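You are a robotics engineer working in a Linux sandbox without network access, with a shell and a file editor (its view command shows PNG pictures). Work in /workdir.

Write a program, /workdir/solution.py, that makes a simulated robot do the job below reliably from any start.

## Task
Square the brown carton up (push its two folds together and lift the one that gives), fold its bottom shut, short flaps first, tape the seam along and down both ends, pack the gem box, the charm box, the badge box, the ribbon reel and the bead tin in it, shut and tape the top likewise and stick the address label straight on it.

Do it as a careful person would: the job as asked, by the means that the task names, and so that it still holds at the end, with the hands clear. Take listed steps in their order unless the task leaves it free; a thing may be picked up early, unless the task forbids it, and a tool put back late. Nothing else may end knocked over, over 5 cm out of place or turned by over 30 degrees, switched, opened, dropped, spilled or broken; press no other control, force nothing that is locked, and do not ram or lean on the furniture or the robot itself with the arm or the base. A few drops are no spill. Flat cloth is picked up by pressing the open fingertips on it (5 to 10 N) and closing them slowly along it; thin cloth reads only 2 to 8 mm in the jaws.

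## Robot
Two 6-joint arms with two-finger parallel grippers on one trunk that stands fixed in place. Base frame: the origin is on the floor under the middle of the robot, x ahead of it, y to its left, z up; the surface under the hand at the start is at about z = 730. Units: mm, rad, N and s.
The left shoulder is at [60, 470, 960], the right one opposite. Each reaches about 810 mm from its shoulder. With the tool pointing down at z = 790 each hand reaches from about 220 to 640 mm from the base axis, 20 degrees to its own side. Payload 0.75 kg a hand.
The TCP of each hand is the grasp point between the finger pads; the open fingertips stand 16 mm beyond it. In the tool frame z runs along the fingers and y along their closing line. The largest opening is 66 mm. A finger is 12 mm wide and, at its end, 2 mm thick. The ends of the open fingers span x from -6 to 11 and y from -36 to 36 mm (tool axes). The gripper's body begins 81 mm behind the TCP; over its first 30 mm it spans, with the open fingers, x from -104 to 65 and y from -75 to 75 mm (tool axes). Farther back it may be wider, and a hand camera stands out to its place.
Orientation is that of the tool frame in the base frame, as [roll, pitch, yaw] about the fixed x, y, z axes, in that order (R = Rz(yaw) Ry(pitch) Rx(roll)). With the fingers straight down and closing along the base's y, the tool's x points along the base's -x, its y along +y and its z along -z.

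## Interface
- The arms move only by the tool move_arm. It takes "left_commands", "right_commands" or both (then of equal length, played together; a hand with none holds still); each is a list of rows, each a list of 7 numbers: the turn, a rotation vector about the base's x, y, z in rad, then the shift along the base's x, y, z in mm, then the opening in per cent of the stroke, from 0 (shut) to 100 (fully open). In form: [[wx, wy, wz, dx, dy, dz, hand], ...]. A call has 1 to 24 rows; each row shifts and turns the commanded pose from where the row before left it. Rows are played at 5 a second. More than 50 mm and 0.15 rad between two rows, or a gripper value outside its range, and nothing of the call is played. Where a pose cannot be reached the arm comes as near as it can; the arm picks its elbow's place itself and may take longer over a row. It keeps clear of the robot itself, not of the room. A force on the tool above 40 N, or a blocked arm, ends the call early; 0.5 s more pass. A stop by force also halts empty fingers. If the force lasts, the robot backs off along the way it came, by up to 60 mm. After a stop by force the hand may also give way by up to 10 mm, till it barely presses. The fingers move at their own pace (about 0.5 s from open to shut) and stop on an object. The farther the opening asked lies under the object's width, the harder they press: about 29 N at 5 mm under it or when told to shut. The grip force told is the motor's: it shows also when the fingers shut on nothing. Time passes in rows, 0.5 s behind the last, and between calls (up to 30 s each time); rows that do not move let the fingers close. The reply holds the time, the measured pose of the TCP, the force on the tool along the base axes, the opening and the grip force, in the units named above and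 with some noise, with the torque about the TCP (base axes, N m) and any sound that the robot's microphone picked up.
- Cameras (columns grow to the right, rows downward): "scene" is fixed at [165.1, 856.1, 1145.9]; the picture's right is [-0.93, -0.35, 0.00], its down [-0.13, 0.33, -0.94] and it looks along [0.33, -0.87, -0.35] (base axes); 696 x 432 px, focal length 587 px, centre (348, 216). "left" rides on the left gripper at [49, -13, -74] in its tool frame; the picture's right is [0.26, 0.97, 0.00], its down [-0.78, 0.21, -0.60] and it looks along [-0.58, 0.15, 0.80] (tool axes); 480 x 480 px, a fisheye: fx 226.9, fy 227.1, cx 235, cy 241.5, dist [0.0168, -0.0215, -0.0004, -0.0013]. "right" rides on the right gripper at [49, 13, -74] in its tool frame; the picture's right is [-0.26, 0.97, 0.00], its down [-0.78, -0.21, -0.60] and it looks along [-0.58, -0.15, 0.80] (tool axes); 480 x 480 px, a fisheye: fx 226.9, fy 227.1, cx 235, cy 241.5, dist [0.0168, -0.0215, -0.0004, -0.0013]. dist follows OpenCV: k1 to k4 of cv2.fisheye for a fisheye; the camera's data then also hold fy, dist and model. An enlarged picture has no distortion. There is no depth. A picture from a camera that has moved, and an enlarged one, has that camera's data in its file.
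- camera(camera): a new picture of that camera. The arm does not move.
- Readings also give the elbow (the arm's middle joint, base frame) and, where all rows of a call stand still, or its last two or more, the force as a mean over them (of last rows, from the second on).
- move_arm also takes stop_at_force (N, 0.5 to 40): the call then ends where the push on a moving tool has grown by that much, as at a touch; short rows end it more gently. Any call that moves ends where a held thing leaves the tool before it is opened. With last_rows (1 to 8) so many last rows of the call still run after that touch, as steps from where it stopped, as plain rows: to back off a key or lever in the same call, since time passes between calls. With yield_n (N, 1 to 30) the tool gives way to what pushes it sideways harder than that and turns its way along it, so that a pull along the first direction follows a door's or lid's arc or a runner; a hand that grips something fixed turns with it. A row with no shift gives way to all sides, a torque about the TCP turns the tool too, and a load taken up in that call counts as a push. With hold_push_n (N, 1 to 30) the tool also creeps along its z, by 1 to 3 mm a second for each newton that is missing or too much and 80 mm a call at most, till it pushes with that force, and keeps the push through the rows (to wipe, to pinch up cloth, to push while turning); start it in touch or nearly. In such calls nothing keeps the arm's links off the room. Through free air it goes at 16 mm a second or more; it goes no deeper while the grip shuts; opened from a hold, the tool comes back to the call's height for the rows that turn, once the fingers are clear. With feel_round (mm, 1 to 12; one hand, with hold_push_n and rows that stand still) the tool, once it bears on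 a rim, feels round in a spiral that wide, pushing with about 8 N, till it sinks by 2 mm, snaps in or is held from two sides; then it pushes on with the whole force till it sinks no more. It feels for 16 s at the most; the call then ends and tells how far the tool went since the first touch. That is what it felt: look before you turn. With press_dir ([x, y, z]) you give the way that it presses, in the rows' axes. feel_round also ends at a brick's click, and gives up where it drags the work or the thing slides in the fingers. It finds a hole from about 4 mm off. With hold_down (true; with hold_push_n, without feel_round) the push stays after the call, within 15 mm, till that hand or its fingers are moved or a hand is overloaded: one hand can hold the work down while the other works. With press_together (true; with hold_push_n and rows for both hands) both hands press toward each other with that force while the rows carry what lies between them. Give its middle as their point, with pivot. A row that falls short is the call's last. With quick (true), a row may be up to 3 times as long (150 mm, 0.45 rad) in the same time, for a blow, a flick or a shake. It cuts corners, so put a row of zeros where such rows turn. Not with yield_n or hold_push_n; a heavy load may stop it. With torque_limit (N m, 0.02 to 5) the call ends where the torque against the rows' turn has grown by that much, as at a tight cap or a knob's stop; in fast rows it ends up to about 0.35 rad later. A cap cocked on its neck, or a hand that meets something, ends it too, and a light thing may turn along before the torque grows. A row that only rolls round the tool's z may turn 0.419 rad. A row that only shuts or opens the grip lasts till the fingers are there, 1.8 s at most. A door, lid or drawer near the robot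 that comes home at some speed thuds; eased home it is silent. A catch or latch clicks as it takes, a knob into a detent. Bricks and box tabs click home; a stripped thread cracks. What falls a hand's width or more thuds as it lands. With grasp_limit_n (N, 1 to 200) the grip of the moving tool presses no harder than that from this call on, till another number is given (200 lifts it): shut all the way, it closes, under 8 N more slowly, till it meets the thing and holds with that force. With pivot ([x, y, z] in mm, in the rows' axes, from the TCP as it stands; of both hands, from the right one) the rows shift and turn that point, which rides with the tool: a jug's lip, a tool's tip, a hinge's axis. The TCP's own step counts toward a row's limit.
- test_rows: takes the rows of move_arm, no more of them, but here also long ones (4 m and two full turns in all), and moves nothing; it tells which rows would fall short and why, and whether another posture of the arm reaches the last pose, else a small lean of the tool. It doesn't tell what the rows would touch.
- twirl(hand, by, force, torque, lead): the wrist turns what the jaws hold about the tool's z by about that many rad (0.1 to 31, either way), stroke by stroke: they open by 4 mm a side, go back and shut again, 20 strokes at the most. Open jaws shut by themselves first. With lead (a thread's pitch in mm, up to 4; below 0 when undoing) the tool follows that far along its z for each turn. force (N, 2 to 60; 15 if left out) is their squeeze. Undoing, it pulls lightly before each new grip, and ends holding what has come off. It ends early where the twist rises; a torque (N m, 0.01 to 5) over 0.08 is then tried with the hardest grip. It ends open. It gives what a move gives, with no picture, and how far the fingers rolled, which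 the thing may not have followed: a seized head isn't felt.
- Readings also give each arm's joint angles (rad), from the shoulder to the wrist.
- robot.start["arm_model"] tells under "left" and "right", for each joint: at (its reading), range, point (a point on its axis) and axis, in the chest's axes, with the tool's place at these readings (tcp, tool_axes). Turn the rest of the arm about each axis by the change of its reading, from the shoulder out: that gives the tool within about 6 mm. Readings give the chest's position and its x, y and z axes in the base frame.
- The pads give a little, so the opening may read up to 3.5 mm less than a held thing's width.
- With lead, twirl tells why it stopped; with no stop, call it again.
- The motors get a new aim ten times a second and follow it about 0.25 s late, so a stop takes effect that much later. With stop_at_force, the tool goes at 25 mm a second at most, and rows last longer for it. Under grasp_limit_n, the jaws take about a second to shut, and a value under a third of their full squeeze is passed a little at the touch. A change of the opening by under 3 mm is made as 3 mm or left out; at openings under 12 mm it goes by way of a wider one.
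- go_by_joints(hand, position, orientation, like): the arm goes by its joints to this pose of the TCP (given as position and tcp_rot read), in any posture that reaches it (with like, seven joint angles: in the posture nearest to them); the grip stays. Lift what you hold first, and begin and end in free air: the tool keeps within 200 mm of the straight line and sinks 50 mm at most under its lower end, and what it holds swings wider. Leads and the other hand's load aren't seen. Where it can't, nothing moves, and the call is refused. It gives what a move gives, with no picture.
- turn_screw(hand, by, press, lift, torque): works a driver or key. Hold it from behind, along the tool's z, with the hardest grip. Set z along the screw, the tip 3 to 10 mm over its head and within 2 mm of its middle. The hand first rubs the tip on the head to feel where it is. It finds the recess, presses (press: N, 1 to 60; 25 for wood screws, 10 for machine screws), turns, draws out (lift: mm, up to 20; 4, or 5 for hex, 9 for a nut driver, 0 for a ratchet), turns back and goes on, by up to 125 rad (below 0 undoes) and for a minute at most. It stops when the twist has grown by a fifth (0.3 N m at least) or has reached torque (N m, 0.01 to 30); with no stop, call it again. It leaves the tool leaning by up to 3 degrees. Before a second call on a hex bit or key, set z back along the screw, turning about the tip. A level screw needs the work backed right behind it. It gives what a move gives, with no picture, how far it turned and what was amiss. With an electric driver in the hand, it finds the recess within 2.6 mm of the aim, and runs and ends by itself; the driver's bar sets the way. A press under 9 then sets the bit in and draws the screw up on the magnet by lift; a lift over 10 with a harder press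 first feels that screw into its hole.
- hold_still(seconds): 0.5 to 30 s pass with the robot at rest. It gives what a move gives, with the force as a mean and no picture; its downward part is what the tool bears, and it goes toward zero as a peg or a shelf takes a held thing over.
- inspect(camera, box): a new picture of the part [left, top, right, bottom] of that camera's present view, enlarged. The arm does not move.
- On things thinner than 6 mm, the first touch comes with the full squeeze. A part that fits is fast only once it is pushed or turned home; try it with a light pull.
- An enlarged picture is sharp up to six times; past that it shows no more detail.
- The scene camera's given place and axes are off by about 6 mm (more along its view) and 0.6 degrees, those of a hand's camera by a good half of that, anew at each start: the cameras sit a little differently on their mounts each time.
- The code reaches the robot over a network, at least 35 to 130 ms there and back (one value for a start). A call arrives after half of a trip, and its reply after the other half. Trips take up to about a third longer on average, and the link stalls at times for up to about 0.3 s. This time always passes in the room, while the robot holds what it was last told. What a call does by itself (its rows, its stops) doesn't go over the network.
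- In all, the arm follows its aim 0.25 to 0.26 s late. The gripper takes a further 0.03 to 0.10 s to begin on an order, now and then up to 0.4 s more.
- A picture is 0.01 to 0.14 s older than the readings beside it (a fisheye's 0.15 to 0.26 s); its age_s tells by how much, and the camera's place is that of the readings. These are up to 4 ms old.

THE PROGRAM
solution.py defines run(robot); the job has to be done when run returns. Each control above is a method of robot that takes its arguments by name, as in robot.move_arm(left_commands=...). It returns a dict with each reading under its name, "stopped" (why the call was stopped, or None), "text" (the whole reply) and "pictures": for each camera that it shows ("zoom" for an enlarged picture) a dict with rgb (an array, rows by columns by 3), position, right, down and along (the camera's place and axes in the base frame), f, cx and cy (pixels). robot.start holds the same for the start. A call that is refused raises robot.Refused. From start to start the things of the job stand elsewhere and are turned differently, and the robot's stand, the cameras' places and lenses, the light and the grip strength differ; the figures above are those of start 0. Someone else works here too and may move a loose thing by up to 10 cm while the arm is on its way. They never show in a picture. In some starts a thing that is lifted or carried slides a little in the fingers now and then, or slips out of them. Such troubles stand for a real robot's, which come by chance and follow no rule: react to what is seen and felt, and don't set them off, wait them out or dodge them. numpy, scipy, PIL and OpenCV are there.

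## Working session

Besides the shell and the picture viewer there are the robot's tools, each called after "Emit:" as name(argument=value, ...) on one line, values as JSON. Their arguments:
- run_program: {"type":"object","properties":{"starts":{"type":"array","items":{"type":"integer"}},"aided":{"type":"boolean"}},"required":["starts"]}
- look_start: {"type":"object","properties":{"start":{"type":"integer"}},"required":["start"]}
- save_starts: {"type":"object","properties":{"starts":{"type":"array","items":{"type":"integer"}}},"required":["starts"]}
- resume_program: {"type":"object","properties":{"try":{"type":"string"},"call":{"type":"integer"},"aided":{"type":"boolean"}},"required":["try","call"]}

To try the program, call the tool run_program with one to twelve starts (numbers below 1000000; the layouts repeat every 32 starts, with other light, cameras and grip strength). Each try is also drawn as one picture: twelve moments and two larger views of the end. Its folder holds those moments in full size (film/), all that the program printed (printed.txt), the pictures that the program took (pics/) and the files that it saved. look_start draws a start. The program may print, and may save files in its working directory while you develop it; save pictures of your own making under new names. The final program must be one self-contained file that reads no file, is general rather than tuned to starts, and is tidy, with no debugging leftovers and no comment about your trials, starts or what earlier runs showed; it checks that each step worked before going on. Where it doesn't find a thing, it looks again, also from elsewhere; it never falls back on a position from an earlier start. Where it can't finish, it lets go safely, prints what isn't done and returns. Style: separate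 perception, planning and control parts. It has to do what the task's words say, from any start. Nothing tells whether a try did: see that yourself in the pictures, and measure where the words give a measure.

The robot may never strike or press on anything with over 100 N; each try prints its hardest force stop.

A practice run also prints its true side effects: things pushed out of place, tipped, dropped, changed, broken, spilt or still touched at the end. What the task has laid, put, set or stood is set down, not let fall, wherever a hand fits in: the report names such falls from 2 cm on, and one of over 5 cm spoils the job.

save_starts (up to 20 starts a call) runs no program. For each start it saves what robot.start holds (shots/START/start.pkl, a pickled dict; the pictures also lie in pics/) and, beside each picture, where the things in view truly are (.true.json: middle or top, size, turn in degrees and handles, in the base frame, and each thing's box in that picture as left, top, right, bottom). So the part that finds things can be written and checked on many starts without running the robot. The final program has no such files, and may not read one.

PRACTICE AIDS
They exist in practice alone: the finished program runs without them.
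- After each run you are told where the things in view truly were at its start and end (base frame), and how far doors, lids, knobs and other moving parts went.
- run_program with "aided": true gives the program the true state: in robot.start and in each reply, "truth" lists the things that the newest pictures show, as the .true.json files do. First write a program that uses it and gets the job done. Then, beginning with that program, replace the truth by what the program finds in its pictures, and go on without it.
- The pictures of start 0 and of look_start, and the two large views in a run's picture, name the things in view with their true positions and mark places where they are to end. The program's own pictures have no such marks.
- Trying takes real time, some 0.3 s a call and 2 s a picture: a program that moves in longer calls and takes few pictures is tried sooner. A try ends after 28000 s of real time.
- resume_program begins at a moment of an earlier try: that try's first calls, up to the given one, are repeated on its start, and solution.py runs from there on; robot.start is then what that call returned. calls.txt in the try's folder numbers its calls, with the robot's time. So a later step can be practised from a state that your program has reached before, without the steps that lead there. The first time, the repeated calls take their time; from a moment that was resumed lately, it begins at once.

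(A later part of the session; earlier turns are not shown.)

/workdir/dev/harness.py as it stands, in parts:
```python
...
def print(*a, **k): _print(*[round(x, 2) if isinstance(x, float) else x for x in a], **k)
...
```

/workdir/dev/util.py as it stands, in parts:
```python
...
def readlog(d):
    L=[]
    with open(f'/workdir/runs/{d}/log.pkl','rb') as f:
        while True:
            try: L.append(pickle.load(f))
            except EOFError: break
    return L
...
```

```bash
cd /workdir; cat src/g_route.py src/h_plan.py
```

```text
# ---------------------------------------------------------------- planning: ways through the room
class Stuck(Exception):
    """A step cannot be carried out."""


REST = vec(0.1, -0.45, 2.05, 0.0, 1.2, 0.0)


def clearance(points, solids):
    return min((s.distance(points).min() for s in solids), default=999.0)


def arm_points(side, q, load):
    T, joints, _ = chain(side, q)
    under_forearm = np.linspace(joints[3], joints[2], 5) - 30 * UP
    return np.vstack([apply(T, load), under_forearm])


def hand_solids(T):
    return [block((-28, 26), (-62, 62), (-73, 16), T), block((-116, 63), (-76, 76), (-137, -70), T),
            block((-45, 45), (-45, 45), (-250, -137), T)]


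def raised(side, q, by):
    T = chain(side, q)[0]
    back = unit((shoulder(side) - T[:3, 3]) * (1, 1, 0))
    higher = joints_for(side, shift(by * (UP + 0.5 * back)) @ T, q)
    if higher is None or room(higher) < 0.03 or np.abs(higher - q).max() > 0.9:
        return q - vec(0, by / 450, 0, 0, 0, 0)
    return higher


def route(side, q0, q1, solids, load):
    """Postures by which an arm gets from q0 to q1 with its hand, and what it holds, clear of some solids."""
    free = lambda q: clearance(arm_points(side, q, load), solids)
    wanted = min(20.0, free(q0) - 3, free(q1) - 3)
    ups = [(raised(side, q0, h), raised(side, q1, h)) for h in (70.0, 160.0)]
    ways = [[]] + [way for a, b in ups for way in ([a], [b], [a, b])]
    a, b = ups[1]
    for bend in (REST[4], 0.3):
        home = [np.r_[REST[:3], q[3], bend * np.sign(q[4]), q[5]] for q in (q0, q1)]
        ways += [[a, *home, b], [a, (a + home[0]) / 2, (b + home[1]) / 2, b]]
    best = (-np.inf, None)
    for way in ways:
        stops = [q0, *way, q1]
        least = min(free(q) for a, b in zip(stops, stops[1:])
                    for q in np.linspace(a, b, 2 + int(np.abs(b - a).max() / 0.1)))
        if least >= wanted:
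            return stops[1:]
        best = max(best, (least, stops[1:]), key=lambda w: w[0])
    if best[0] < min(0.0, wanted) - 4:
        raise Stuck('no clear way for the %s hand' % side)
    return best[1]


def choose(options, margins, enough):
    """The first option whose least margin is enough, or else the one where it is greatest; also that margin."""
    best, chosen = -np.inf, None
    for option in options:
        least = np.inf
        for m in margins(option):
            least = min(least, m)
            if least <= best:
                break
        else:
            best, chosen = least, option
            if least >= enough:
                break
    return chosen, best


def margin(side, poses, solids, points=hand_points()):
    """How well a hand can follow a path, in mm: its clearance, with 150 mm for each rad that its joints have left."""
    joints = 150 * best_posture(side, poses)[1]
    return joints if joints < -50 else min(joints, clearance(np.vstack([apply(T, points) for T in poses]), solids))


def by_cost(*choices):
    """All combinations from some lists of (value, cost), the cheapest first."""
    combined = sorted(itertools.product(*choices), key=lambda c: sum(cost for _, cost in c))
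    return [tuple(value for value, _ in c) for c in combined]


def around(middle, reach, step, cost=1.0):
    """Values round a middle, each with a cost that grows with its distance from there."""
    return [(middle + d, cost * (d / reach) ** 2) for d in np.arange(-reach, reach + 1e-6, step)]


def aimed(side, eye, target, roll, dip=0.0):
    """The tool pose whose camera stands at `eye` and has `target` in the free part of its picture."""
    z = unit(np.asarray(target, float) - eye)
    out = unit((np.asarray(eye) - shoulder(side)) * (1, 1, 0))
    return tip_at(frame(z, np.cross(UP, out)) @ rz(roll) @ ry(dip), eye, (49, -13 * SIDE[side], -74))


def outlook(side, target, distance, rise, turn, solids, load):
    """A tool pose to look at a target from: about `rise` degrees above it, `turn` degrees round from the shoulder."""
    home = heading(shoulder(side) - target)

    def pose_for(turn, rise, distance, roll):
        eye = target + distance * rz(home + turn) @ vec(cs(rise), 0, sn(rise))
        return aimed(side, eye, target, roll, 12)

    options = by_cost(around(turn, 60, 20, 2), around(rise, 24, 12), around(distance, 50, 50), around(0, 60, 30))
    return pose_for(*choose(options, lambda o: [margin(side, [pose_for(*o)], solids, load)], 25)[0])


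# ---------------------------------------------------------------- planning: hand poses for the flat carton
def other(side):
    return 'right' if side == 'left' else 'left'


def above(T, height):
    return shift(0, 0, height) @ T


def drawn_back(T, length):
    return T @ shift(0, 0, -length)


def drag_pose(C, side, height):
    """Shut fingertips over one half of the flat carton at C."""
    s = SIDE[side]
    spot = (0, 60, 7.5 + height) if s > 0 else (0, -170, 10.5 + height)
    return C @ tip_at(frame((0, -s * sn(30), -cs(30)), (-s, 0, 0)), spot, (-4, 0, 16))


def ledge_pose(C, height):
    """The left fingertips over the rim of the lower layer that stands out from under the upper one."""
    return C @ tip_at(frame((sn(43), 0, -cs(43)), (1, 0, 0)), (-116.5, -10, BOARD + height))


def fold_pose(C, wall, out=0.0):
    """The right fingertips on the fold that rises, pushing it a little ahead of the angle `wall`."""
    r = 2 * SHORT - np.interp(wall, (2, 40, 75, 100), (2, 4, 4, 8))
    y = np.interp(wall, (30, 70, 100), (9, 4, 0)) - LONG - 4 - r * cs(wall) - out
    tilt = np.interp(wall, (90, 130), (25, 40))
    return C @ tip_at(frame((0, sn(tilt), -cs(tilt)), (1, 0, 0)), (-60, y, 2 + r * sn(wall)), (7, 0, 16))


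def squaring_spot(world):
    """Where the flat carton is to be squared; None if it can stay where it lies."""
    carton, solids = world.carton, world.solids(world.carton)
    body = apply(inv(carton.T), points_of(carton.solids()))

    def margins(C):
        yield apply(C, body)[:, 0].min() - world.edge + 10
        yield clearance(np.vstack([apply(blend(carton.T, C, t), body) for t in (0.5, 0.75, 1)]), solids) + 5
        yield margin('left', [drawn_back(ledge_pose(C, 0), 40), ledge_pose(C, 0)], solids, hand_points(0))
        yield margin('right', [fold_pose(C, 2, 20)] + [fold_pose(C, a) for a in (2, 45, 90, 132)], solids, hand_points(40)) + 5

    if min(margins(carton.T)) >= 10 and abs(carton.x[2]) < 18:
        return None
    options = by_cost(around(490, 60, 15), around(carton.x[1], 120, 15), around(0, 12, 6))
    return choose([on_table(*o, carton.x[3]) for o in options], margins, 20)[0]


# ---------------------------------------------------------------- planning: hand poses for the flaps and the tape
# K is the standing carton's middle, with x along the seam to the left and y toward the right arm.
def on_flap(half, hinge, bend, r):
    """How far out and how high a fingertip is that bears on a flap."""
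    return half + BOARD / 2 - r * sn(bend) + BOARD * cs(bend), hinge + r * cs(bend) + BOARD * sn(bend)


def end_pose(K, side, inward, up, across=26.0):
    """A hand astride an end wall: the middle between its fingertips, from the short flap's hinge."""
    s = SIDE[side]
    R = frame((0, s * sn(20), -cs(20)), (-s, 0, 0))
    return K @ tip_at(R, (s * (LONG + BOARD / 2 - inward), s * across, SHORT_HINGE + up))


def short_flap_path(K, side):
    """The open hand comes down outside a short flap and lays it over with its inner finger."""
    places = [(-59, 110, 0), (-59, 49, 0)]
    for bend in range(0, 91, 10):
        inward, up = on_flap(-BOARD / 2, 0, bend, 49)
        places.append((-inward - 34, up, 26 * (bend / 90) ** 2))
    return [end_pose(K, side, *place) for place in places]


def left_on_top(K, x, y, up):
    return K @ tip_at(frame((-sn(45), 0, -cs(45)), (0, -1, 0)), (x, y, LONG_HINGE + up))


def anvil_path(K):
    """The left hand comes astride the far long flap and sets a finger against the wall under it."""
    return [left_on_top(K, 150, -65, 90), left_on_top(K, 80, -65, 10), left_on_top(K, 80, -56, 1)]


def near_flap_pose(K, bend, out=0.0, up=0.0, x=45.0):
    y, z = on_flap(SHORT, LONG_HINGE, bend, 62 - bend / 7.5)
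    return K @ tip_at(frame((0, -sn(35), -cs(35)), (1, 0, 0)), (x, y + out, z + up))


def far_flap_pose(K, bend, out=0.0, up=0.0):
    y, z = on_flap(SHORT, LONG_HINGE, bend, 55)
    return left_on_top(K, 45, -y - out, z - LONG_HINGE + up)


def hold_pose(K, up):
    """The left hand's two fingertips on the two long flaps."""
    return left_on_top(K, 55, 0, BOARD + up)


def side_hold_pose(K, up):
    """The shut left hand on the far half of the top, out of the gun's way."""
    return K @ tip_at(rz(37) @ frame((0, sn(45), -cs(45)), (-1, 0, 0)), (-10, -50, TOP + up), (-4, 0, 16))


GUN_TAKEN = pose(frame((sn(40), 0, -cs(40)), (0, -1, 0)), (-48, -17.5, -7))
GUN_HELD = inv(pose(frame((sn(50), 0, -cs(50)), (0, -1, 0)), (-48, -17.5, -9)))


def roller_pose(K, held, s, z, lean):
    """The hand that holds the gun with the middle of its roller over a place of the seam."""
    a, b = vec(-sn(lean), 0, -cs(lean)), vec(-cs(lean), 0, sn(lean))
    return K @ pose(np.column_stack([a, b, np.cross(a, b)]), (s, 0, TOP + z)) @ shift(-Gun.ROLLER) @ inv(held)


def gun_path(G, solids):
    """The right hand's way down to the gun's handle, a little to its right where the room is tight; and the margin."""
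    path = lambda y: [G @ shift(x, y, z) @ GUN_TAKEN for x, z in ((-20, 100), (-15, 50), (-15, 4), (0, 0))]
    aside, least = choose((0, -8, -16), lambda y: [margin('right', path(y), solids)], 12)
    return path(aside), least


def shutting_margins(world, K, rise):
    """How well the flaps can be shut and taped where the carton has its middle at K."""
    body = block((-114, 114), (-79, 79), (-rise, ON_FLAPS), K)
    solids = world.solids(world.carton)
    yield K[0, 3] - world.edge - 70
    yield clearance(body.points(), solids)
    rolling = [roller_pose(K, GUN_HELD, *p) for p in
               ((-155, 45, 20), (-140, -56, 0), (-124, 0, 0), (0, 12, 22), (128, 2, 52), (124, -52, 55), (150, 60, 30))]
    with_gun = np.vstack([hand_points(20), apply(GUN_HELD, points_of(Gun.BODY))])
    yield margin('right', rolling, world.solids(world.carton, world.gun), with_gun)
    shut = block((-114, 114), (-79, 79), (-rise, TOP), K)
    yield gun_path(world.gun.T @ Gun.MIDDLE, [shut])[1] + 8
    for side in SIDE:
        yield margin(side, short_flap_path(K, side)[::3] + [end_pose(K, side, 15, -30), end_pose(K, side, 15, 100)], solids)
    yield margin('left', anvil_path(K) + [far_flap_pose(K, 0, 25), hold_pose(K, 0)], solids)
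    yield margin('right', [near_flap_pose(K, 0, 25, 60), near_flap_pose(K, 0, 15), near_flap_pose(K, 90, x=-25)], solids)
    yield margin('left', [side_hold_pose(K, 60), side_hold_pose(K, 0)], solids)


def standing_spots(world, rise, x, y, yaw):
    return [on_table(*o, world.carton.x[3] + rise) for o in by_cost(around(x, 60, 12), around(y, 90, 15), around(yaw, 18, 6))]


# ---------------------------------------------------------------- planning: carrying and turning the carton
def kept_up(poses, body, table, height):
    """The poses, each raised so that the lowest point of a body is at a height above the table."""
    return [above(K, table + height - apply(K, body)[:, 2].min()) for K in poses]


def carrying(world, K1, lift):
    """How to bring the carton's middle to K1 by one of its open flaps: the hand and its path."""
    carton, solids = world.carton, world.solids(world.carton)
    K0, parts = carton.K, carton.parts(carton.x)['brown'][:12]
    body = apply(inv(K0), points_of(carton.solids()))

    def plan(side, flap, turn, way, lean, along):
        end = K1 @ pose(rz(turn))
        middles = [K0, *kept_up([blend(K0, end, t) for t in np.linspace(0, 1, 9)], body, carton.x[3], lift), end]
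        grip = inv(K0) @ parts[3 * flap + 1].T @ pose(frame((sn(lean), 0, -cs(lean)), (0, way, 0)), (along - 0.8 * lean, 0, 57))
        hands = [K @ grip for K in middles]
        return side, [drawn_back(hands[0], 60), *hands, drawn_back(hands[-1], 60)], middles

    def margins(option):
        side, hands, middles = plan(*option)
        yield 2 * clearance(apply(hands[1], hand_points(40)), parts[:3 * option[1]] + parts[3 * option[1] + 3:]) + 10
        yield 2 * clearance(apply(hands[1], HAND_BODY), parts) + 10
        yield margin(side, hands, solids + [world.top])
        yield clearance(np.vstack([apply(K, body) for K in middles[2:-1]]), solids) + 15

    options = by_cost([('left', 0), ('right', 0.1)], [(2, 0), (3, 0)], [(0, 0), (180, 0)], [(1, 0), (-1, 0)],
                      around(0, 50, 12.5), around(0, 30, 30))
    chosen, least = choose(options, margins, 25)
    return plan(*chosen)[:2], least


def clamp_pose(side, wall, tilt, out=0.0):
    """An open hand astride an upright edge of the carton, in the carton's axes."""
    s = SIDE[side]
    way = -s * vec(cs(35), -sn(35), 0)
    spot = s * vec(113.5 - 33 * sn(35) - SHORT * cs(wall), 33 * cs(35) - 78.25, 0) + CLAMP[:3, 3] - out * way
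    corner = vec(7 if tilt > 0 else -4, 0, 16)
    return tip_at(frame(way, np.cross(way, UP)), spot) @ shift(corner) @ pose(ry(-tilt)) @ shift(-corner)


CLAMP = pose(rz(-28.4), (0, 0, -23))


def turning_over(K0, wall, x, y, axis):
    """The carton's and the hands' paths for half a turn about the line between two opposite upright edges."""
    start = K0 @ CLAMP
    body = points_of([block((-114, 114), (-79, 79), (-ON_FLAPS, TOP))])
    steps = np.linspace(0, 1, 13)
    middles = [blend(start, on_table(x, y, axis), t) @ pose(rx(180 * t)) @ inv(CLAMP) for t in steps]
    middles = kept_up(middles, body, K0[2, 3] - ON_FLAPS, 0)
    hands = {s: [K @ clamp_pose(s, wall, 35 * cs(180 * t)) for K, t in zip(middles, steps)] for s in SIDE}
    ends = {s: [middles[k] @ clamp_pose(s, wall, tilt, 45) for k, tilt in ((0, 35), (-1, -35))] for s in SIDE}
    return middles, hands, ends, np.vstack([apply(K, body) for K in middles[1:]])


def turning_margins(world, K0, wall, end):
    solids = world.solids(world.carton) + [world.top]
    middles, hands, ends, swept = turning_over(K0, wall, *end)
    yield end[0] - world.edge - 70
    yield clearance(swept + (0, 0, 20), solids[:-1]) + 10
    for s in SIDE:
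        path = [above(ends[s][0], 90), ends[s][0], *(above(T, 20) for T in hands[s][::2]), hands[s][-1], ends[s][1]]
        yield margin(s, path, solids)


def turning_ends(K0):
    return by_cost(around(K0[0, 3] + 10, 45, 15), around(K0[1, 3] + 45, 45, 15), around(100, 20, 10))


# ---------------------------------------------------------------- planning: packing
# along the seam, across it, and above the floor: the middle stays free of the short flaps' swing
BERTHS = {'gem box': (-25, -20, 0), 'charm box': (25, 38, 0), 'badge box': (8, 27, 30),
          'ribbon reel': (26, -42, 0), 'bead tin': (-6, -42, 28)}


def berth(K, item):
    s, across, height = BERTHS[item.name]
    return K @ pose(rz(90 * np.sign(across)), (s, across, FLOOR + height))


def item_grip(item, lean):
    """The tool's pose in an item's axes: across its width, leaning along its length."""
    along = 0.3 * (item.length - item.width) * (BERTHS[item.name][2] == 0)
    return tip_at(frame((sn(lean), 0, -cs(lean)), (0, 1, 0)), (along + 4, 0, item.height - 13))


def shaft(K, wall, bends):
    """The open carton's walls and flaps, thickened outward."""
    parts = carton_solids(K, wall, bends)
    return [block((-130, 130), (-BOARD / 2, 60), (p.low, p.high), p.T) for k, p in enumerate(parts) if k % 3 < 2]


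def lowering_path(K, item, held, tilt, lean, inward, lift, nod):
    """The hand's way from above the rim to an item's berth, with the item tilted a little where that makes room.
    An item of the second row comes down beside its berth and is swung against the first row."""
    body, place = points_of(item.own_solids()), berth(K, item)
    low = kept_up([place @ pose(rx(tilt) @ ry(lean), (-inward, 0, 0))], body, place[2, 3], lift)[0]
    pivot = pose(K[:3, :3], low[:3, 3] + 120 * UP)
    beside = pivot @ pose(ry(-4 if BERTHS[item.name][0] > 20 else 0)) @ inv(pivot) @ low
    nod = rot(np.cross(UP, shoulder('left') - K[:3, 3]), nod)
    high = pose(nod @ beside[:3, :3], low[:3, 3] + 0.4 * (K[:3, 3] - low[:3, 3]))
    high = kept_up([high], body, K[2, 3] + ON_FLAPS, 15)[0]
    way = (high, blend(high, above(beside, 60), 0.5), above(beside, 60), above(beside, 30), above(beside, 2), low)
    return [T @ inv(held) for T in way]


def lowering(carton, item, held, packed):
    """The best such way for an item as it sits in the hand, and its margin."""
    walls, hand = shaft(carton.K, carton.wall, carton.x[5:]), hand_points(item.width + 8)
    body = apply(held, points_of(item.own_solids()))

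    def room_in(option):
        way = lowering_path(carton.K, item, held, *option, 0)
        yield clearance(apply(way[-1], hand), walls)
        yield min(clearance(apply(way[-1], body), walls) + 3, clearance(apply(way[-1], hand), packed) + 6)
        yield clearance(np.vstack([apply(T, hand) for T in way[2:-1]]), walls)

    lifts = [(2, 0), (7, 0.8), (12, 1.6), (16, 2.4)]
    chosen, least = choose(by_cost(around(0, 8, 4, 2), around(0, 10, 5), around(0, 4, 4), lifts), room_in, 6)
    print('   chosen', chosen)
    ways = [lowering_path(carton.K, item, held, *chosen, nod) for nod in (0, 12, 24)]
    return choose(ways, lambda way: [margin('left', way, [ROBOT_BODY])], 20)[0], least


def packing_margins(world, K):
    yield K[0, 3] - world.edge - 55
    body = block((-114, 114), (-79, 79), (-ON_BOTTOM, ON_FLAPS), K)
    yield clearance(body.points(), world.solids(world.carton, *world.items))
    yield clearance(body.points(), [s for item in world.items if item in world.loose for s in item.solids()]) - 25
    for item in world.items[:2]:
        way = lowering_path(K, item, inv(item_grip(item, 25)), 0, 0, 0, 10, 12)
        yield margin('left', way, [ROBOT_BODY])


def picking(world, item):
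    """The left hand's way down onto an item, the item's pose in the shut hand, and the margin."""
    solids = world.solids(item)

    def plan(yaw, lean, skew, tilt):
        grip = item_grip(item, lean)
        tip = shift(apply(grip, TIP))
        T = item.T @ pose(rz(yaw)) @ tip @ pose(rz(skew) @ rx(tilt)) @ inv(tip) @ grip
        return [drawn_back(T, 75), drawn_back(T, 25), T], inv(grip)

    def margins(option):
        way = plan(*option)[0]
        yield 5 * clearance(apply(way[-1], np.vstack(finger_points(STROKE))), item.solids())
        yield margin('left', way + [above(way[-1], 50)], solids) + 3

    home = heading(item.T[:3, 3] - shoulder('left')) - yaw_of(item.T)
    yaws = around(home, 180, 20, 0.5) if item.disc else [(0, 0), (180, 0)]
    loose = [[(0, 0)]] * 2 if item.disc else [around(0, 24, 8), around(0, 15, 5)]
    chosen, least = choose(by_cost(yaws, around(23, 8, 8), *loose), margins, 20)
    return *plan(*chosen), least


# ---------------------------------------------------------------- planning: the label
def label_grip(tilt, yaw):
    """The tool's pose in the label's axes, with the fingertips just over its near end."""
    R = ry(tilt) @ rz(yaw) @ frame((1, 0, 0), UP)
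    return tip_at(R, (-40, -0.35 * yaw, 0))


def labelling(world):
    """The right hand's grip on the label and the label's place on the top, with the margin."""
    K, L = world.carton.K, world.label.T @ shift(world.label.hub)
    solids = world.solids() + [world.top]
    rest = world.solids(world.label, world.carton) + [world.top]

    def margins(option):
        yaw, tilt, half = option
        take, lay = L @ label_grip(tilt, yaw), K @ shift(0, half, TOP) @ label_grip(30, yaw)
        yield margin('right', [drawn_back(take, 60), take, above(take, 120)], rest, hand_points(30))
        yield margin('right', [above(lay, 90), above(lay, 8), drawn_back(above(lay, 8), 50)], rest, hand_points(26))
        yield clearance(np.vstack([apply(T, HAND_BODY) for T in (take, above(lay, 8))]), solids) + 5

    options = by_cost(around(0, 50, 10), around(25, 10, 5, 0.3), [(36, 0), (-36, 0.2)])
    return choose(options, margins, 20)
```

```bash
cd /workdir; cat src/c_cam.py src/e_see.py; cat dev/harness.py
```

```text
# ---------------------------------------------------------------- perception: pictures
# hue and saturation beside the grey table, leeway of the hue, and the most saturation as a multiple
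COLOURS = {'brown': (32, 0.28, 7, 1.8), 'orange': (30, 0.54, 8, 9), 'red': (3, 0.65, 6, 9), 'yellow': (55, 0.5, 6, 9),
           'purple': (-85, 0.3, 18, 9), 'pink': (-17, 0.15, 15, 3.8), 'teal': (176, 0.3, 18, 9)}


class View:
    """A picture with its camera: projects points and casts rays. Edges before or behind its `screens` are not to be seen."""
    screens = ()

    def __init__(self, pic, T=None):
        self.pic = pic
        self.rgb = np.ascontiguousarray(pic['rgb'])
        self.h, self.w = self.rgb.shape[:2]
        self.f = vec(pic['f'], pic.get('fy', pic['f']))
        self.c = vec(pic['cx'], pic['cy'])
        self.dist = np.asarray(pic['dist'], float) if pic.get('model') == 'fisheye' else None
        if T is None:
            u, _, vt = np.linalg.svd(np.column_stack([pic['right'], pic['down'], pic['along']]))
            T = pose(u @ vt, pic['position'])
        self.T, self.tints = T, {}

    def moved(self, T):
        return View(self.pic, T)

    @property
    def eye(self):
        return self.T[:3, 3]

    def _bent(self, t):
        k, t2 = self.dist, t * t
        return t * (1 + t2 * (k[0] + t2 * (k[1] + t2 * (k[2] + t2 * k[3]))))

    def pixel_of(self, p):
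        """Pixels of points given in the camera's own axes."""
        if self.dist is None:
            return p[..., :2] / np.maximum(p[..., 2:], 1e-3) * self.f + self.c - 0.5
        r = np.maximum(np.hypot(p[..., 0], p[..., 1]), 1e-9)
        t = np.minimum(np.arctan2(r, p[..., 2]), 1.45)
        return p[..., :2] * (self._bent(t) / r)[..., None] * self.f + self.c - 0.5

    def project(self, pts):
        return self.pixel_of((np.asarray(pts, float) - self.eye) @ self.T[:3, :3])

    def own_rays(self, px):
        m = (np.asarray(px, float) + 0.5 - self.c) / self.f
        if self.dist is None:
            d = np.concatenate([m, np.ones_like(m[..., :1])], -1)
            return d / np.linalg.norm(d, axis=-1, keepdims=True)
        r = np.maximum(np.linalg.norm(m, axis=-1), 1e-9)
        grid = np.linspace(0, 1.45, 300)
        t = np.interp(r, self._bent(grid), grid)
        return np.concatenate([m * (np.sin(t) / r)[..., None], np.cos(t)[..., None]], -1)

    def rays(self, px):
        return self.own_rays(px) @ self.T[:3, :3].T

    def on_plane(self, px, point, normal=UP):
        d = self.rays(px)
        point = vec(0, 0, point) if np.isscalar(point) else point
        return self.eye + d * (((point - self.eye) @ normal) / (d @ normal))[..., None]

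    def flattened(self, T, xs, ys):
        """The picture as it falls on the x-y plane of the pose T, and the pixel that each place comes from."""
        X, Y = np.meshgrid(xs, ys, indexing='ij')
        px = self.project(apply(T, np.dstack([X, Y, np.zeros_like(X)]))).astype(np.float32)
        return cv2.remap(self.rgb, px, None, cv2.INTER_CUBIC), px

    def free(self):
        """1 where the picture shows the room, 0 at its rim and on the camera's own hand."""
        mask = np.zeros((self.h, self.w), np.uint8)
        cv2.circle(mask, tuple(np.round(self.c).astype(int).tolist()), 226, 1, -1)
        mask[390:] = 0
        own = self.moved(self.on_tool)
        for finger in finger_points(self.opening):
            px = np.vstack([own.project(finger), own.project(finger[-4:]) + (0, 200)])
            cv2.fillConvexPoly(mask, cv2.convexHull(px.astype(np.int32)), 0)
        return cv2.erode(mask, np.ones((13, 13))).astype(np.float32)

    def colours(self):
        """Brightness, and the colour as a complex number: its angle is the hue, its size the saturation."""
        r, g, b = cv2.split(cv2.GaussianBlur(self.rgb.astype(np.float32), (0, 0), 0.6) / self.white.astype(np.float32))
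        total = r + g + b + 30
        return (r + g + b) / 3, (2 * r - g - b + 1.732j * (g - b)).astype(np.complex64) / total

    def tint(self, name):
        """How much each pixel has of a colour, from 0 to 1."""
        if name not in self.tints:
            bright, colour = self.colours
            if name == 'white':
                plain = cv2.morphologyEx(bright, cv2.MORPH_CLOSE, np.ones((5, 5)))
                tint = plain / np.percentile(plain[self.free > 0], 97) * np.clip(1.2 - 3 * np.abs(colour), 0, 1)
            else:
                hue, saturation, leeway, most = COLOURS[name]
                c = colour * np.exp(-1j * math.radians(hue)) / saturation
                astray = np.abs(c.imag) - 0.1 - sn(leeway) * c.real
                tint = np.clip(c.real, 0, 3) * np.clip(1 - 5 * astray, 0, 1) * np.clip(4 * (most - c.real), 0, 1)
                if name == 'orange':
                    tint = np.clip(2.5 * tint - 1.5, 0, 1)
            self.tints[name] = tint.astype(np.float32)
        return self.tints[name]


def sample(image, px):
    px = np.asarray(px, np.float32)
    flat = px.reshape(-1, 2)
    padded = np.vstack([flat, np.zeros((-len(flat) % 1024 or 1024, 2), np.float32)]).reshape(-1, 1024, 2)
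    values = cv2.remap(image, padded, None, cv2.INTER_LINEAR).reshape(padded.shape[0] * 1024, -1)[:len(flat)]
    return values.reshape(px.shape[:-1] + image.shape[2:])


def find_edges(image, px, normals, reach):
    """How far along its normal from each pixel the image falls most steeply, and by how much it falls."""
    t = np.arange(-math.ceil(reach) - 2, math.ceil(reach) + 2.1, 0.5)
    profile = sample(image, px[:, None] + t[:, None] * normals[:, None])
    fall = ndimage.convolve1d(profile, vec(-1, -2, -2, 0, 2, 2, 1) / 5, axis=1)[:, 3:-3]
    t = t[3:-3]
    k = np.clip((fall * (1 - 0.3 * (t / t[-1]) ** 2)).argmax(1), 1, len(t) - 2)
    a, b, c = (fall[np.arange(len(k)), k + d] for d in (-1, 0, 1))
    peak = (b >= a - 0.02 * np.abs(b)) & (b >= c - 0.02 * np.abs(b))
    return t[k] + 0.25 * np.clip((a - c) / np.minimum(a - 2 * b + c, -1e-9), -2, 2), b * peak


# ---------------------------------------------------------------- perception: finding things by their outlines
def table_white(views):
    """The colour of the grey table in one camera, as a gain for each channel."""
    seen = []
    for v in views:
        flat, px = v.flattened(shift(0, 0, TABLE), np.arange(360, 620, 8.0), np.arange(-400, 420, 8.0))
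        seen.append(flat[sample(v.free, px) > 0.5].astype(float))
    rgb = np.vstack(seen)
    rgb = rgb[(rgb.min(1) > 60) & (rgb.max(1) < 240)]
    rgb /= rgb.mean(1, keepdims=True)
    white = np.ones(3)
    for leeway in (0.2, 0.12, 0.07, 0.04):
        white = np.median(rgb[np.abs(rgb - white).max(1) < leeway], 0)
    return white


def mosaic(views, image, z, xs, ys):
    """What the views show of a level plane, each place mostly from the cameras right above it."""
    X, Y = np.meshgrid(xs, ys, indexing='ij')
    pts = np.dstack([X, Y, np.full_like(X, z)])
    total, weight = np.zeros(X.shape), np.full(X.shape, 1e-9)
    for v in views:
        px = v.project(pts)
        w = sample(v.free, px) * ((v.eye[2] - z) / np.linalg.norm(pts - v.eye, axis=2)) ** 8
        total += w * sample(image(v), px)
        weight += w
    return total / weight


def table_edge(views):
    """The x at which the grey top begins."""
    xs = np.arange(205, 460, 2.0)
    grey = lambda v: ((np.abs(v.colours[1]) < 0.1) & (v.colours[0] > 60)).astype(np.float32)
    share = mosaic(views, grey, TABLE, xs, np.arange(-400, 420, 6.0)).mean(1)
    return xs[ndimage.gaussian_filter1d(share, 2, order=1).argmax()]


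def board_solid(marks):
    """The leaning instruction board, from the marks that were seen on it."""
    marks = marks[(marks[:, 0] > 560) & (marks[:, 0] < 950) & (np.abs(marks[:, 2] - TABLE - 160) < 75)]
    if len(marks) < 30:
        return block((0, 300), (-500, 500), (-50, 400), pose(ry(30), (600, 0, TABLE)))
    foot = np.median(marks[:, 0] - math.tan(math.radians(30)) * (marks[:, 2] - TABLE))
    y0, y1 = np.percentile(marks[:, 1], (3, 97))
    return block((-3, 300), (y0 - 60, y1 + 60), (-50, 400), pose(ry(30), (foot, 0, TABLE)))


def outline(view, solids, step):
    """Where a body stands out from what is behind it: for each such point of an edge its solid's number,
    its place in that solid's axes, and the outward normal in the picture."""
    edges = [s.edges(step) for s in solids]
    k = np.repeat(np.arange(len(solids)), [len(p) for p, _ in edges])
    own = np.vstack([p for p, _ in edges])
    pts = np.vstack([apply(s.T, p) for s, (p, _) in zip(solids, edges)])
    rays = pts - view.eye
    aside = np.cross(rays, np.vstack([d @ s.T[:3, :3].T for s, (_, d) in zip(solids, edges)]))
    aside *= (np.linalg.norm(rays, axis=1) / view.f[0] / (np.linalg.norm(aside, axis=1) + 1e-9))[:, None]
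    tests = rays + vec(-0.3, 0.3, -3, 3)[:, None, None] * aside
    hit = np.isfinite(np.min([s.entry(view.eye, tests) for s in solids], 0))
    out = np.where(hit[0], 1, -1)
    px = view.project(pts)
    keep = (hit[0] != hit[1]) & ~np.where(hit[0], hit[3], hit[2]) & (sample(view.free, px) > 0.5)
    for screen in view.screens:
        keep &= np.isinf(screen.entry(view.eye, rays))
    normals = view.project(pts + out[:, None] * aside) - px
    return k[keep], own[keep], (normals / (np.linalg.norm(normals, axis=1, keepdims=True) + 1e-9))[keep]


def placed(solids, k, own):
    T = np.array([s.T for s in solids])[k]
    return np.einsum('nij,nj->ni', T[:, :3, :3], own) + T[:, :3, 3]


class Match:
    """A model laid on pictures: its figures, and the number and share of its outline points that lie on edges."""

    def __init__(self, x, hits, share):
        self.x, self.hits, self.share = x, hits, share


def fit(views, model, x, spread, step=8.0, reaches=(9, 5, 3, 2)):
    """Draw a model onto the edges in some views. model(x) gives solids for each colour; `spread` tells how far
    each figure may be off."""
    x0, spread = np.r_[x, 0.0], np.r_[spread, 0.7]
    x, hits, points = x0, 0, 0
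    for reach in reaches:
        found, parts = [], model(x[:-1])
        for v in views:
            for colour, solids in parts.items():
                k, own, n = outline(v, solids, step)
                if len(k):
                    px = v.project(placed(solids, k, own))
                    off, fall = find_edges(v.tint(colour), px, n, reach)
                    found.append((v, colour, k, own, n, px + off[:, None] * n, fall))
        if not found:
            return Match(x[:-1], 0, 0.0)
        sure = np.clip((np.concatenate([f[-1] for f in found]) - 0.12) / 0.2, 0, 1)

        def misses(x):
            parts = model(x[:-1])
            return x[-1] + np.concatenate([((v.project(placed(parts[colour], k, own)) - seen) * n).sum(1)
                                           for v, colour, k, own, n, seen, _ in found])

        for scale in (reach / 2, reach / 3):
            w = 0.5 * sure / np.hypot(scale, misses(x))
            x = gauss_newton(lambda x: np.r_[w * misses(x), (x - x0) / spread], x, 0.02)
        hits, points = np.sum((np.abs(misses(x)) < 1.5) & (sure > 0.4)), len(sure)
    return Match(x[:-1], hits, hits / points)


def search(views, model, x, span, turns, pitch=7.0):
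    """The likeliest few starts for a fit, with a model's first figures (x, y, yaw) varied."""
    moves = np.arange(-(span // pitch), span // pitch + 1) * pitch
    moves = np.stack(np.meshgrid(moves, moves, [0.0], indexing='ij'), -1)[:, :, 0]
    scores = np.zeros((len(turns), *moves.shape[:2]))
    for v in views:
        blur = max(1.0, 0.6 * pitch * v.f[0] / np.linalg.norm(v.eye - (x[0], x[1], TABLE + 50)))
        soft = {colour: cv2.GaussianBlur(v.tint(colour), (0, 0), blur) for colour in model(x)}
        for i, turn in enumerate(turns):
            for colour, solids in model(np.r_[x[:2], x[2] + turn, x[3:]]).items():
                k, own, n = outline(v, solids, 2.5 * pitch)
                if len(k):
                    px = v.project(placed(solids, k, own) + moves[:, :, None])
                    fall = sample(soft[colour], px - blur * n) - sample(soft[colour], px + blur * n)
                    scores[i] += (fall * sample(v.free, px)).sum(-1)
    peaks = np.argwhere(scores == ndimage.maximum_filter(scores, (3, 5, 5), mode='nearest'))
    peaks = sorted(peaks, key=lambda p: -scores[tuple(p)])[:3]
    return [np.r_[x[:2] + moves[a, b, :2], x[2] + turns[i], x[3:]] for i, a, b in peaks]


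def locate(views, model, x, spread, span, turns, step=8.0, pitch=7.0):
    """Search for a model round a guess, and fit it."""
    starts = search(views, model, np.asarray(x, float), span, turns, pitch)
    return max((fit(views, model, s, spread, step) for s in starts), key=lambda m: m.hits * m.share)


def best_views(views, point, count):
    """Those views that have a point well in sight, near and from above."""
    def merit(v):
        ring = v.project(np.asarray(point) + [(40 * cs(a), 40 * sn(a), 0) for a in range(0, 360, 45)])
        way = v.eye - point
        return sample(v.free, ring).mean() * way[2] / (way @ way)
    ranked = sorted(views, key=merit, reverse=True)[:count]
    return [v for v in ranked if merit(v) >= 0.35 * merit(ranked[0])]


def blobs(views, colour, z, size, xs, ys, board):
    """The places off the board with the most of a colour within a size, the best first."""
    amount = mosaic(views, lambda v: v.tint(colour) ** (4 if colour == 'white' else 1), z, xs, ys)
    amount = ndimage.white_tophat(amount, round(1.3 * size / (xs[1] - xs[0])), mode='nearest')
    amount *= board.distance(np.stack(np.meshgrid(xs, ys, [TABLE], indexing='ij'), -1)[:, :, 0]) > 0
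    amount = ndimage.gaussian_filter(amount, 0.55 * size / (xs[1] - xs[0]), mode='constant')
    peaks = np.argwhere((amount == ndimage.maximum_filter(amount, 9)) & (amount > max(0.01, 0.3 * amount.max())))
    return [vec(xs[i], ys[j], z) for i, j in sorted(peaks, key=lambda p: -amount[tuple(p)])[:4]]


def sighted(thing, views, world, anywhere=True):
    """Find a thing in some views, first where it was last seen; tells whether it is there."""
    step = 2 + thing.size / 25
    good = lambda m: m.share >= thing.share and m.hits >= 20
    found = []
    if thing.x is not None:
        near = best_views(views, thing.centre, 4)
        found = [fit(near, thing.parts, x, thing.spread(x), step) for x in thing.variants(thing.x)]
    if anywhere and not any(m.share > thing.share + 0.15 for m in found):
        xs, ys = np.arange(world.edge - 20, world.edge + 520, 5), np.arange(-700, 700, 5.0)
        for point in blobs(views, thing.colour, world.table + thing.hub[2], thing.size, xs, ys, world.board):
            for x in thing.variants(thing.guess(point)):
                found.append(locate(best_views(views, point, 4), thing.parts, x, thing.spread(x),
                                    20 + thing.size / 5, thing.turns, step, 4 + thing.size / 40))
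    best = max(filter(good, found), key=lambda m: m.hits * m.share, default=None)
    if best:
        thing.x, thing.match = best.x, best
    return best is not None


def seen_in_hand(thing, view, held):
    """A held thing's pose in the tool's axes, from the pose that it should have."""
    slid = lambda x: pose(ry(x[3]) @ rx(x[4]) @ rz(x[5]), x[:3]) @ held
    model = lambda x: thing.parts_at(view.tool @ slid(x))
    found = [fit([view], model, vec(0, 0, z, turn, 0, 0), (8, 1.5, 8, 10, 2, 2), 3, (16, 10, 5, 3))
             for z, turn in ((0, 0), (0, 12), (0, -12), (10, 0))]
    best = max(found, key=lambda m: m.hits * m.share)
    thing.match = best
    return slid(best.x) if best.share >= 0.5 and best.hits >= 20 else held


# ================================================================ DEVELOPMENT ONLY
import pickle as _pk, sys as _sys, glob as _glob, traceback as _tb, os as _os, time as _time
np.set_printoptions(precision=1, suppress=True, linewidth=200, legacy='1.25')
_NAMES = {'carton': 'brown carton', 'tape gun': 'red tape gun'}
_print = print
def print(*a, **k): _print(*[round(x, 2) if isinstance(x, float) else x for x in a], **k)
class _Log:
    def __init__(self, robot):
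        self._r = robot; self.Refused = robot.Refused; self.start = robot.start; self.n = 0; self.truth = {}; self.fresh = {}; self.last = robot.start
        self._f = open('log.pkl', 'wb'); self._put('start', {}, robot.start)
    def _put(self, name, kw, r):
        d = {k: v for k, v in r.items() if k != 'pictures'}
        d['pictures'] = {c: {k: v for k, v in p.items() if k != 'rgb'} for c, p in r.get('pictures', {}).items()}
        _pk.dump((self.n, name, kw, d), self._f); self._f.flush()
        if r.get('pictures'):
            self.fresh = {t['name']: t for t in r.get('truth', [])}; self.truth.update(self.fresh)
    def __getattr__(self, name):
        f = getattr(self._r, name)
        def g(**kw):
            r = f(**kw); self.n += 1; self._put(name, kw, r)
            if r['stopped'] or 'out of reach' in r['text']: print('   [%d] STOP' % self.n, (r['stopped'] or [l for l in r['text'].split('\n') if 'reach' in l][0])[:130], _where())
            for l in r['text'].split('\n'):
                if l.startswith('heard') and l != 'heard: rip': print('   [%d]' % self.n, l, _where())
            return r
        return g
def _where(): return '<' + ' '.join('%s:%d' % (f.name, f.lineno) for f in _tb.extract_stack() if f.name in _JOBFUNS)[-70:] + '>'
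_JOBFUNS = {n for n, f in list(globals().items()) if callable(f) and hasattr(f, '__code__') and f.__code__.co_varnames[:1] == ('crew',)} | {'go', 'touch', 'settle'}
_G = {}
def _flaps(T): return ' '.join('%s=%.0f' % (''.join(w[0] for w in n.split()[2:]).upper(), t['now']) for n, t in sorted(T.items()) if 'now' in t and n.startswith('brown'))
_sighted = sighted
def sighted(thing, views, world, anywhere=True):
    ok = _sighted(thing, views, world, anywhere); log = _G['log']; T = log.truth
    if len(views) > 20 and ok: return ok
    if not ok: print('   [%d] NOT SEEN' % log.n, thing.name); return ok
    t = T.get(_NAMES.get(thing.name, thing.name)); m = thing.match; extra = ''
    if t and thing.name == 'carton':
        c = thing.parts(thing.x)['brown']; extra = 'err %s %.1f | %s' % (min((s.T[:3, 3] - t['centre'] for s in c[::3]), key=np.linalg.norm), wrap(thing.x[2] - t['yaw'], 90), _flaps(T))
    elif t: extra = 'err %s %.1f' % (thing.x[:2] - t['centre'][:2], wrap(thing.x[2] - t['yaw'], 90))
    if thing.name == 'carton' or _G.get('all'): print('   [%d]' % log.n, thing.name, np.round(thing.x).astype(int), '%.2f' % m.share, extra)
    return ok
_look = Rig.look
def _lookkeep(self, side):
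    v = _look(self, side); _G.setdefault('views', []).append((_G['log'].n, v)); return v
Rig.look = _lookkeep
def _zoom(p, half=150):
    v = View(_G['log'].start['pictures']['scene'] if 'scene' in _G['log'].start.get('pictures', {}) else _G['log'].camera(camera='scene')['pictures']['scene']); c = v.project(p); r = half * v.f[0] / np.linalg.norm(v.eye - p)
    return _G['log'].inspect(camera='scene', box=[int(max(0, c[0] - r)), int(max(0, c[1] - r)), int(min(696, c[0] + r)), int(min(432, c[1] + r))])
def _tr(tag=''):
    log = _G['log']; log.camera(camera='scene'); c = log.fresh.get('brown carton', {}); print(tag, '[%d]' % log.n, c.get('centre'), c.get('yaw'), c.get('tilt'), _flaps(log.fresh))
class _Pick(_pk.Pickler):
    def persistent_id(self, o):
        if isinstance(o, _Log): return 'log'
        if isinstance(o, type) and o.__name__ in globals() and globals()[o.__name__] is o and o.__module__ == Crew.__module__: return o.__name__
class _Unpick(_pk.Unpickler):
    def persistent_load(self, n): return _G['log'] if n == 'log' else globals()[n]
def _key(r): return '%.0f_%.0f_%.0f' % (r['left_position'][0] // 1, r['right_position'][1] // 1, r['t'] // 1)
def run(robot):
    log = _G['log'] = _Log(robot); first = 0
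    if robot.start['t'] > 5:
        best = None
        for f in _glob.glob('/workdir/runs/*/state_*.key'):
            t, *p = map(float, open(f).read().split()); d = abs(t - robot.start['t']) / 20 + np.abs(np.r_[robot.start['left_position'], robot.start['right_position']] - p).max()
            if best is None or (round(d, 1), -_os.path.getmtime(f)) < best[0]: best = ((round(d, 1), -_os.path.getmtime(f)), f)
        first, log.n, crew = _Unpick(open(best[1][:-4] + '.pkl', 'rb')).load(); crew.reply = robot.start; crew.world.__dict__.setdefault('packed', []); print('resumed', best[1][14:], best[0][0])
    else: crew = Crew(log)
    _G['crew'] = crew
    try:
        for k, (name, step) in list(enumerate(STEPS))[first:]:
            t0 = _time.process_time(); step(crew); crew.wait(0.5); r = crew.reply; crew.reply = {a: b for a, b in r.items() if a != 'pictures'}
            _Pick(open('state_%s.pkl' % name, 'wb')).dump((k + 1, log.n, crew)); open('state_%s.key' % name, 'w').write(' '.join(map(str, [r['t'], *r['left_position'], *r['right_position']])))
            print('== %s done at call %d (cpu %.0f)' % (name, log.n, _time.process_time() - t0))
            if name == 'survey':
                w = crew.world; print('   table %.1f E %.0f' % (w.table, w.edge), 'gun', w.gun.x[:2], 'label', w.label.x[:3], 'shares', vec(*[t.match.share for t in w.loose]) * 10)
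            if name == _STOP: break
    except (Stuck, robot.Refused) as e:
        print('FAILED', repr(e), [(f.name, f.lineno) for f in _tb.extract_tb(e.__traceback__)][1:])
    finally:
        _Pick(open('views.pkl', 'wb')).dump([(n, {k: x for k, x in v.__dict__.items() if k not in ('tints', 'free', 'colours')}) for n, v in _G.get('views', [])])
```

```bash
cd /workdir; tail -20 runs/083_start1/printed.txt; cd dev; python3 - <<'E'
from u2 import *
L = readlog('083_start1')
for n,name,kw,d in L[-3:]:
    print(n,name,{k:(np.round(v,1).tolist() if k.endswith('commands') else v) for k,v in kw.items()}); print(d['text'][:1500]); print('---')
E
```

```text
   [428] carton [372  64 154 730  86   0  -2   1   3] 0.90 err [ 1.8 -0.9 -0.5] 0.7 | BBF=90 BTF=0 BW=88 FBF=90 FTF=1 LBF=90 LTF=0 LW=92 RBF=90 RTF=-0 RW=92
   chosen (4.0, 0.0, 0.0, 16)
   held [-0.8 -0.3  3.1  1.5 -0.   0. ] 1.0 lower 6.1
   in True [ 25.  -42.  -39.6] 1.0
   [447] NOT SEEN bead tin
the bead tin is not where it was; backing off
pick bead tin 29.38 52.0 [-1.5 -0.6 -0.9] 0.62
   chosen (0.0, 0.0, 0.0, 2)
   [476] carton [372  64 154 730  87   0  -3   1   3] 0.90 err [ 2.1 -0.4 -0.5] 0.6 | BBF=90 BTF=0 BW=88 FBF=90 FTF=1 LBF=90 LTF=0 LW=92 RBF=90 RTF=-0 RW=92
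   chosen (0.0, 0.0, 0.0, 2)
   held [-2.6 -0.   0.1  0.2 -0.1  0. ] 1.0 lower 8.7
   in True [ -6.  -40.9 -10.6] 0.98
   [492] carton [368  63 153 730  87   0  -6   1   1] 0.77 err [-1.5 -1.6  0.1] 0.2 | BBF=90 BTF=0 BW=88 FBF=90 FTF=1 LBF=90 LTF=0 LW=92 RBF=90 RTF=-0 RW=92
== pack done at call 493 (cpu 5)
spot [420. -60.] 144.0 [59.  52.5 22.1 43.  45.8 55.6 23.2 21.6 61.1]
carry right 31.78
   [510] carton [422 -58 145 729  86  -2   1   1   3] 0.78 err [ 1.3 -3.1 -0.6] 0.3 | BBF=90 BTF=0 BW=88 FBF=90 FTF=1 LBF=90 LTF=0 LW=92 RBF=90 RTF=-0 RW=92
== topspot done at call 511 (cpu 1)
   [518] STOP stopped in row 3 (left hand): the held thing left the tool; the commanded pose is now the measured one <fold_short_flaps:1851>
FAILED Stuck('a move ended early') [('fold_short_flaps', 1851), ('fingers', 1510), ('_play', 1453)]
516 move_arm {'left_commands': [[-0.0, -0.0, 0.0, 8.3, -6.1, 3.3, 100.0], [0.0, -0.0, 0.0, 6.6, -3.8, -0.0, 100.0], [0.0, -0.0, 0.0, 6.4, -4.0, 0.0, 100.0], [0.0, -0.0, 0.0, 4.0, -2.4, -0.1, 100.0], [0.0, -0.0, 0.0, 4.0, -2.4, -0.1, 100.0], [0.0, -0.0, 0.0, 3.7, -2.6, -0.9, 100.0], [0.0, -0.0, 0.0, 3.7, -2.6, -0.9, 100.0], [0.0, -0.0, 0.0, 3.4, -2.8, -1.6, 100.0], [0.0, -0.0, 0.0, 3.4, -2.8, -1.6, 100.0], [-0.0, -0.0, 0.0, 2.9, -2.9, -2.3, 100.0], [-0.0, -0.0, 0.0, 3.0, -2.8, -2.3, 100.0]], 'right_commands': [[0.0, -0.0, -0.0, -5.5, 5.1, 13.4, 100.0], [-0.0, 0.0, 0.0, -6.9, 4.9, -0.7, 100.0], [-0.0, 0.0, 0.0, -6.9, 5.0, -0.7, 100.0], [-0.0, 0.0, 0.0, -4.5, 3.5, -0.6, 100.0], [-0.0, 0.0, 0.0, -4.5, 3.5, -0.6, 100.0], [-0.0, 0.0, 0.0, -4.2, 3.7, -1.4, 100.0], [-0.0, 0.0, 0.0, -4.2, 3.7, -1.3, 100.0], [-0.0, 0.0, 0.0, -3.9, 3.8, -2.0, 100.0], [-0.0, 0.0, 0.0, -3.9, 3.8, -2.0, 100.0], [-0.0, 0.0, 0.0, -4.0, 3.5, -8.6, 100.0], [-0.0, 0.0, 0.0, -4.1, 3.4, -9.1,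 100.0]]}
t: 862.6
left_position: [322.0, 17.9, 866.3]
left_tcp_rot: [3.121, 0.248, 0.855]
left_force: [-12.3, 13.9, 2.3]
left_torque: [-0.17, -0.09, 0.06]
left_width: 64.9
left_finger_force: 0.0
left_joint angles: [0.956, 0.63, 0.0, 1.307, 0.26, 1.136, -1.429]
left_elbow: [190.1, 285.9, 1167.1]
right_position: [524.3, -130.6, 881.1]
right_tcp_rot: [3.098, 0.382, -2.236]
right_force: [6.0, -2.6, 7.3]
right_torque: [-0.26, 0.1, 0.31]
right_width: 65.3
right_finger_force: 0.1
right_joint angles: [0.576, 0.628, 0.0, 1.288, 0.209, 0.887, -0.445]
right_elbow: [248.0, -348.0, 1167.9]
left joints allow a turn about the tool's z of: [1.571, -4.363]
right joints allow a turn about the tool's z of: [3.491, -2.618]
chest position: [-0.2, 0.0, 959.8]
chest axes: [[1.0, 0.0, 0.0001], [0.0, 1.0, 0.0], [-0.0001, 0.0, 1.0]]
---
517 move_arm {'left_commands': [[0.0, 0.0, -0.0, 0.8, -3.5, -2.7, 100.0], [0.0, 0.0, -0.0, 0.8, -3.5, -2.7, 100.0], [0.0, 0.0, -0.0, -0.7, -4.0, -3.3, 100.0], [0.0, 0.0, -0.0, -0.2, -3.7, -3.3, 100.0], [-0.0, -0.0, -0.0, 0.3, -3.4, -3.7, 100.0], [-0.0, -0.0, -0.0, 0.3, -3.3, -3.7, 100.0], [-0.0, 0.0, -0.0, -0.6, -3.1, -4.0, 100.0], [-0.0, 0.0, -0.0, -0.8, -3.0, -4.0, 100.0], [-0.0, 0.0, -0.0, -1.6, -2.9, -4.2, 100.0], [-0.0, 0.0, -0.0, -1.6, -2.9, -4.2, 100.0], [0.0, 0.0, -0.0, -3.5, 2.8, -10.2, 100.0], [0.0, 0.0, -0.0, -1.1, 0.2, -6.7, 100.0], [0.0, 0.0, -0.0, -1.1, 0.2, -6.7, 100.0], [0.0, 0.0, -0.0, -1.1, 0.2, -6.7, 100.0], [0.0, 0.0, -0.0, -1.1, 0.2, -6.7, 100.0]], 'right_commands': [[-0.0, 0.0, -0.0, -1.4, 2.2, -4.2, 100.0], [-0.0, -0.0, -0.0, -1.2, 2.3, -2.7, 100.0], [0.0, -0.0, -0.0, 0.1, 2.7, -2.3, 100.0], [0.0, -0.0, -0.0, 0.3, 2.9, -2.0, 100.0], [0.0, -0.0, -0.0, 1.5, 3.2, -1.6, 100.0], [-0.0, -0.0, -0.0, 0.2, 2.2, -3.6, 100.0], [-0.0, -0.0, -0.0, 0.9,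 2.1, -3.9, 100.0], [-0.0, -0.0, -0.0, 1.0, 2.1, -3.9, 100.0], [-0.0, -0.0, -0.0, 1.7, 2.0, -4.1, 100.0], [-0.0, -0.0, -0.0, 1.8, 2.0, -4.1, 100.0], [-0.0, 0.0, 0.0, -0.8, -3.9, -10.7, 100.0], [0.0, 0.0, -0.0, 2.1, -1.9, -6.6, 100.0], [-0.0, -0.0, -0.0, 2.2, -2.1, -6.6, 100.0], [-0.0, -0.0, -0.0, 1.9, -1.8, -6.6, 100.0], [-0.0, -0.0, -0.0, 1.4, -1.1, -6.6, 100.0]]}
t: 866.3
left_position: [328.1, -11.7, 802.0]
left_tcp_rot: [3.108, 0.257, 0.855]
left_force: [1.3, -0.4, 5.7]
left_torque: [0.08, -0.05, 0.09]
left_width: 66.0
left_finger_force: 0.1
left_joint angles: [0.977, 0.812, 0.0, 1.201, 0.276, 1.045, -1.435]
left_elbow: [205.0, 255.9, 1123.0]
right_position: [518.9, -95.9, 814.2]
right_tcp_rot: [3.095, 0.382, -2.238]
right_force: [1.2, 0.1, 5.5]
right_torque: [0.05, 0.24, 0.07]
right_width: 66.0
right_finger_force: 0.0
right_joint angles: [0.635, 0.778, 0.0, 1.25, 0.211, 0.766, -0.405]
right_elbow: [264.1, -320.0, 1131.9]
left joints allow a turn about the tool's z of: [1.571, -4.363]
right joints allow a turn about the tool's z of: [3.491, -2.618]
chest position: [-0.2, 0.0, 959.8]
chest axes: [[1.0, 0.0, 0.0001], [0.0, 1.0, 0.0], [-0.0001, 0.0, 1.0]]
---
518 move_arm {'left_commands': [[-0.0, -0.0, 0.0, 0.0, 0.0, 0.0, 33.3], [0.0, 0.0, 0.0, 0.0, 0.0, 0.0, 33.3], [0.0, 0.0, 0.0, 0.0, 0.0, 0.0, 33.3]], 'right_commands': [[0.0, 0.0, 0.0, 0.0, 0.0, 0.0, 33.3], [0.0, 0.0, 0.0, 0.0, 0.0, 0.0, 33.3], [0.0, 0.0, 0.0, 0.0, 0.0, 0.0, 33.3]]}
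t: 868.0
left_position: [318.4, -14.9, 798.7]
left_tcp_rot: [3.112, 0.26, 0.833]
left_force: [-1.7, 1.3, 0.6]
left_mean force: [1.21, -0.65, 5.48]
left_torque: [0.12, -0.03, -0.01]
left_width: 22.1
left_finger_force: 1.1
left_joint angles: [0.993, 0.813, 0.0, 1.21, 0.283, 1.04, -1.445]
left_elbow: [201.0, 252.9, 1122.8]
right_position: [521.1, -99.9, 811.0]
right_tcp_rot: [3.091, 0.382, -2.248]
right_force: [-2.4, -1.8, 0.4]
right_mean force: [-0.61, -0.38, 4.87]
right_torque: [-0.01, -0.13, -0.05]
right_width: 23.1
right_finger_force: 3.8
right_joint angles: [0.627, 0.782, 0.0, 1.255, 0.215, 0.759, -0.408]
right_elbow: [265.1, -321.1, 1131.1]
left joints allow a turn about the tool's z of: [1.571, -4.363]
right joints allow a turn about the tool's z of: [3.491, -2.618]
chest position: [-0.1, 0.0, 959.8]
chest axes: [[1.0, 0.0, 0.0], [0.0, 1.0, 0.0], [0.0, 0.0, 1.0]]
stopped in row 3 (left hand): the held thing left the tool; the commanded pose is now the measured one
---
```

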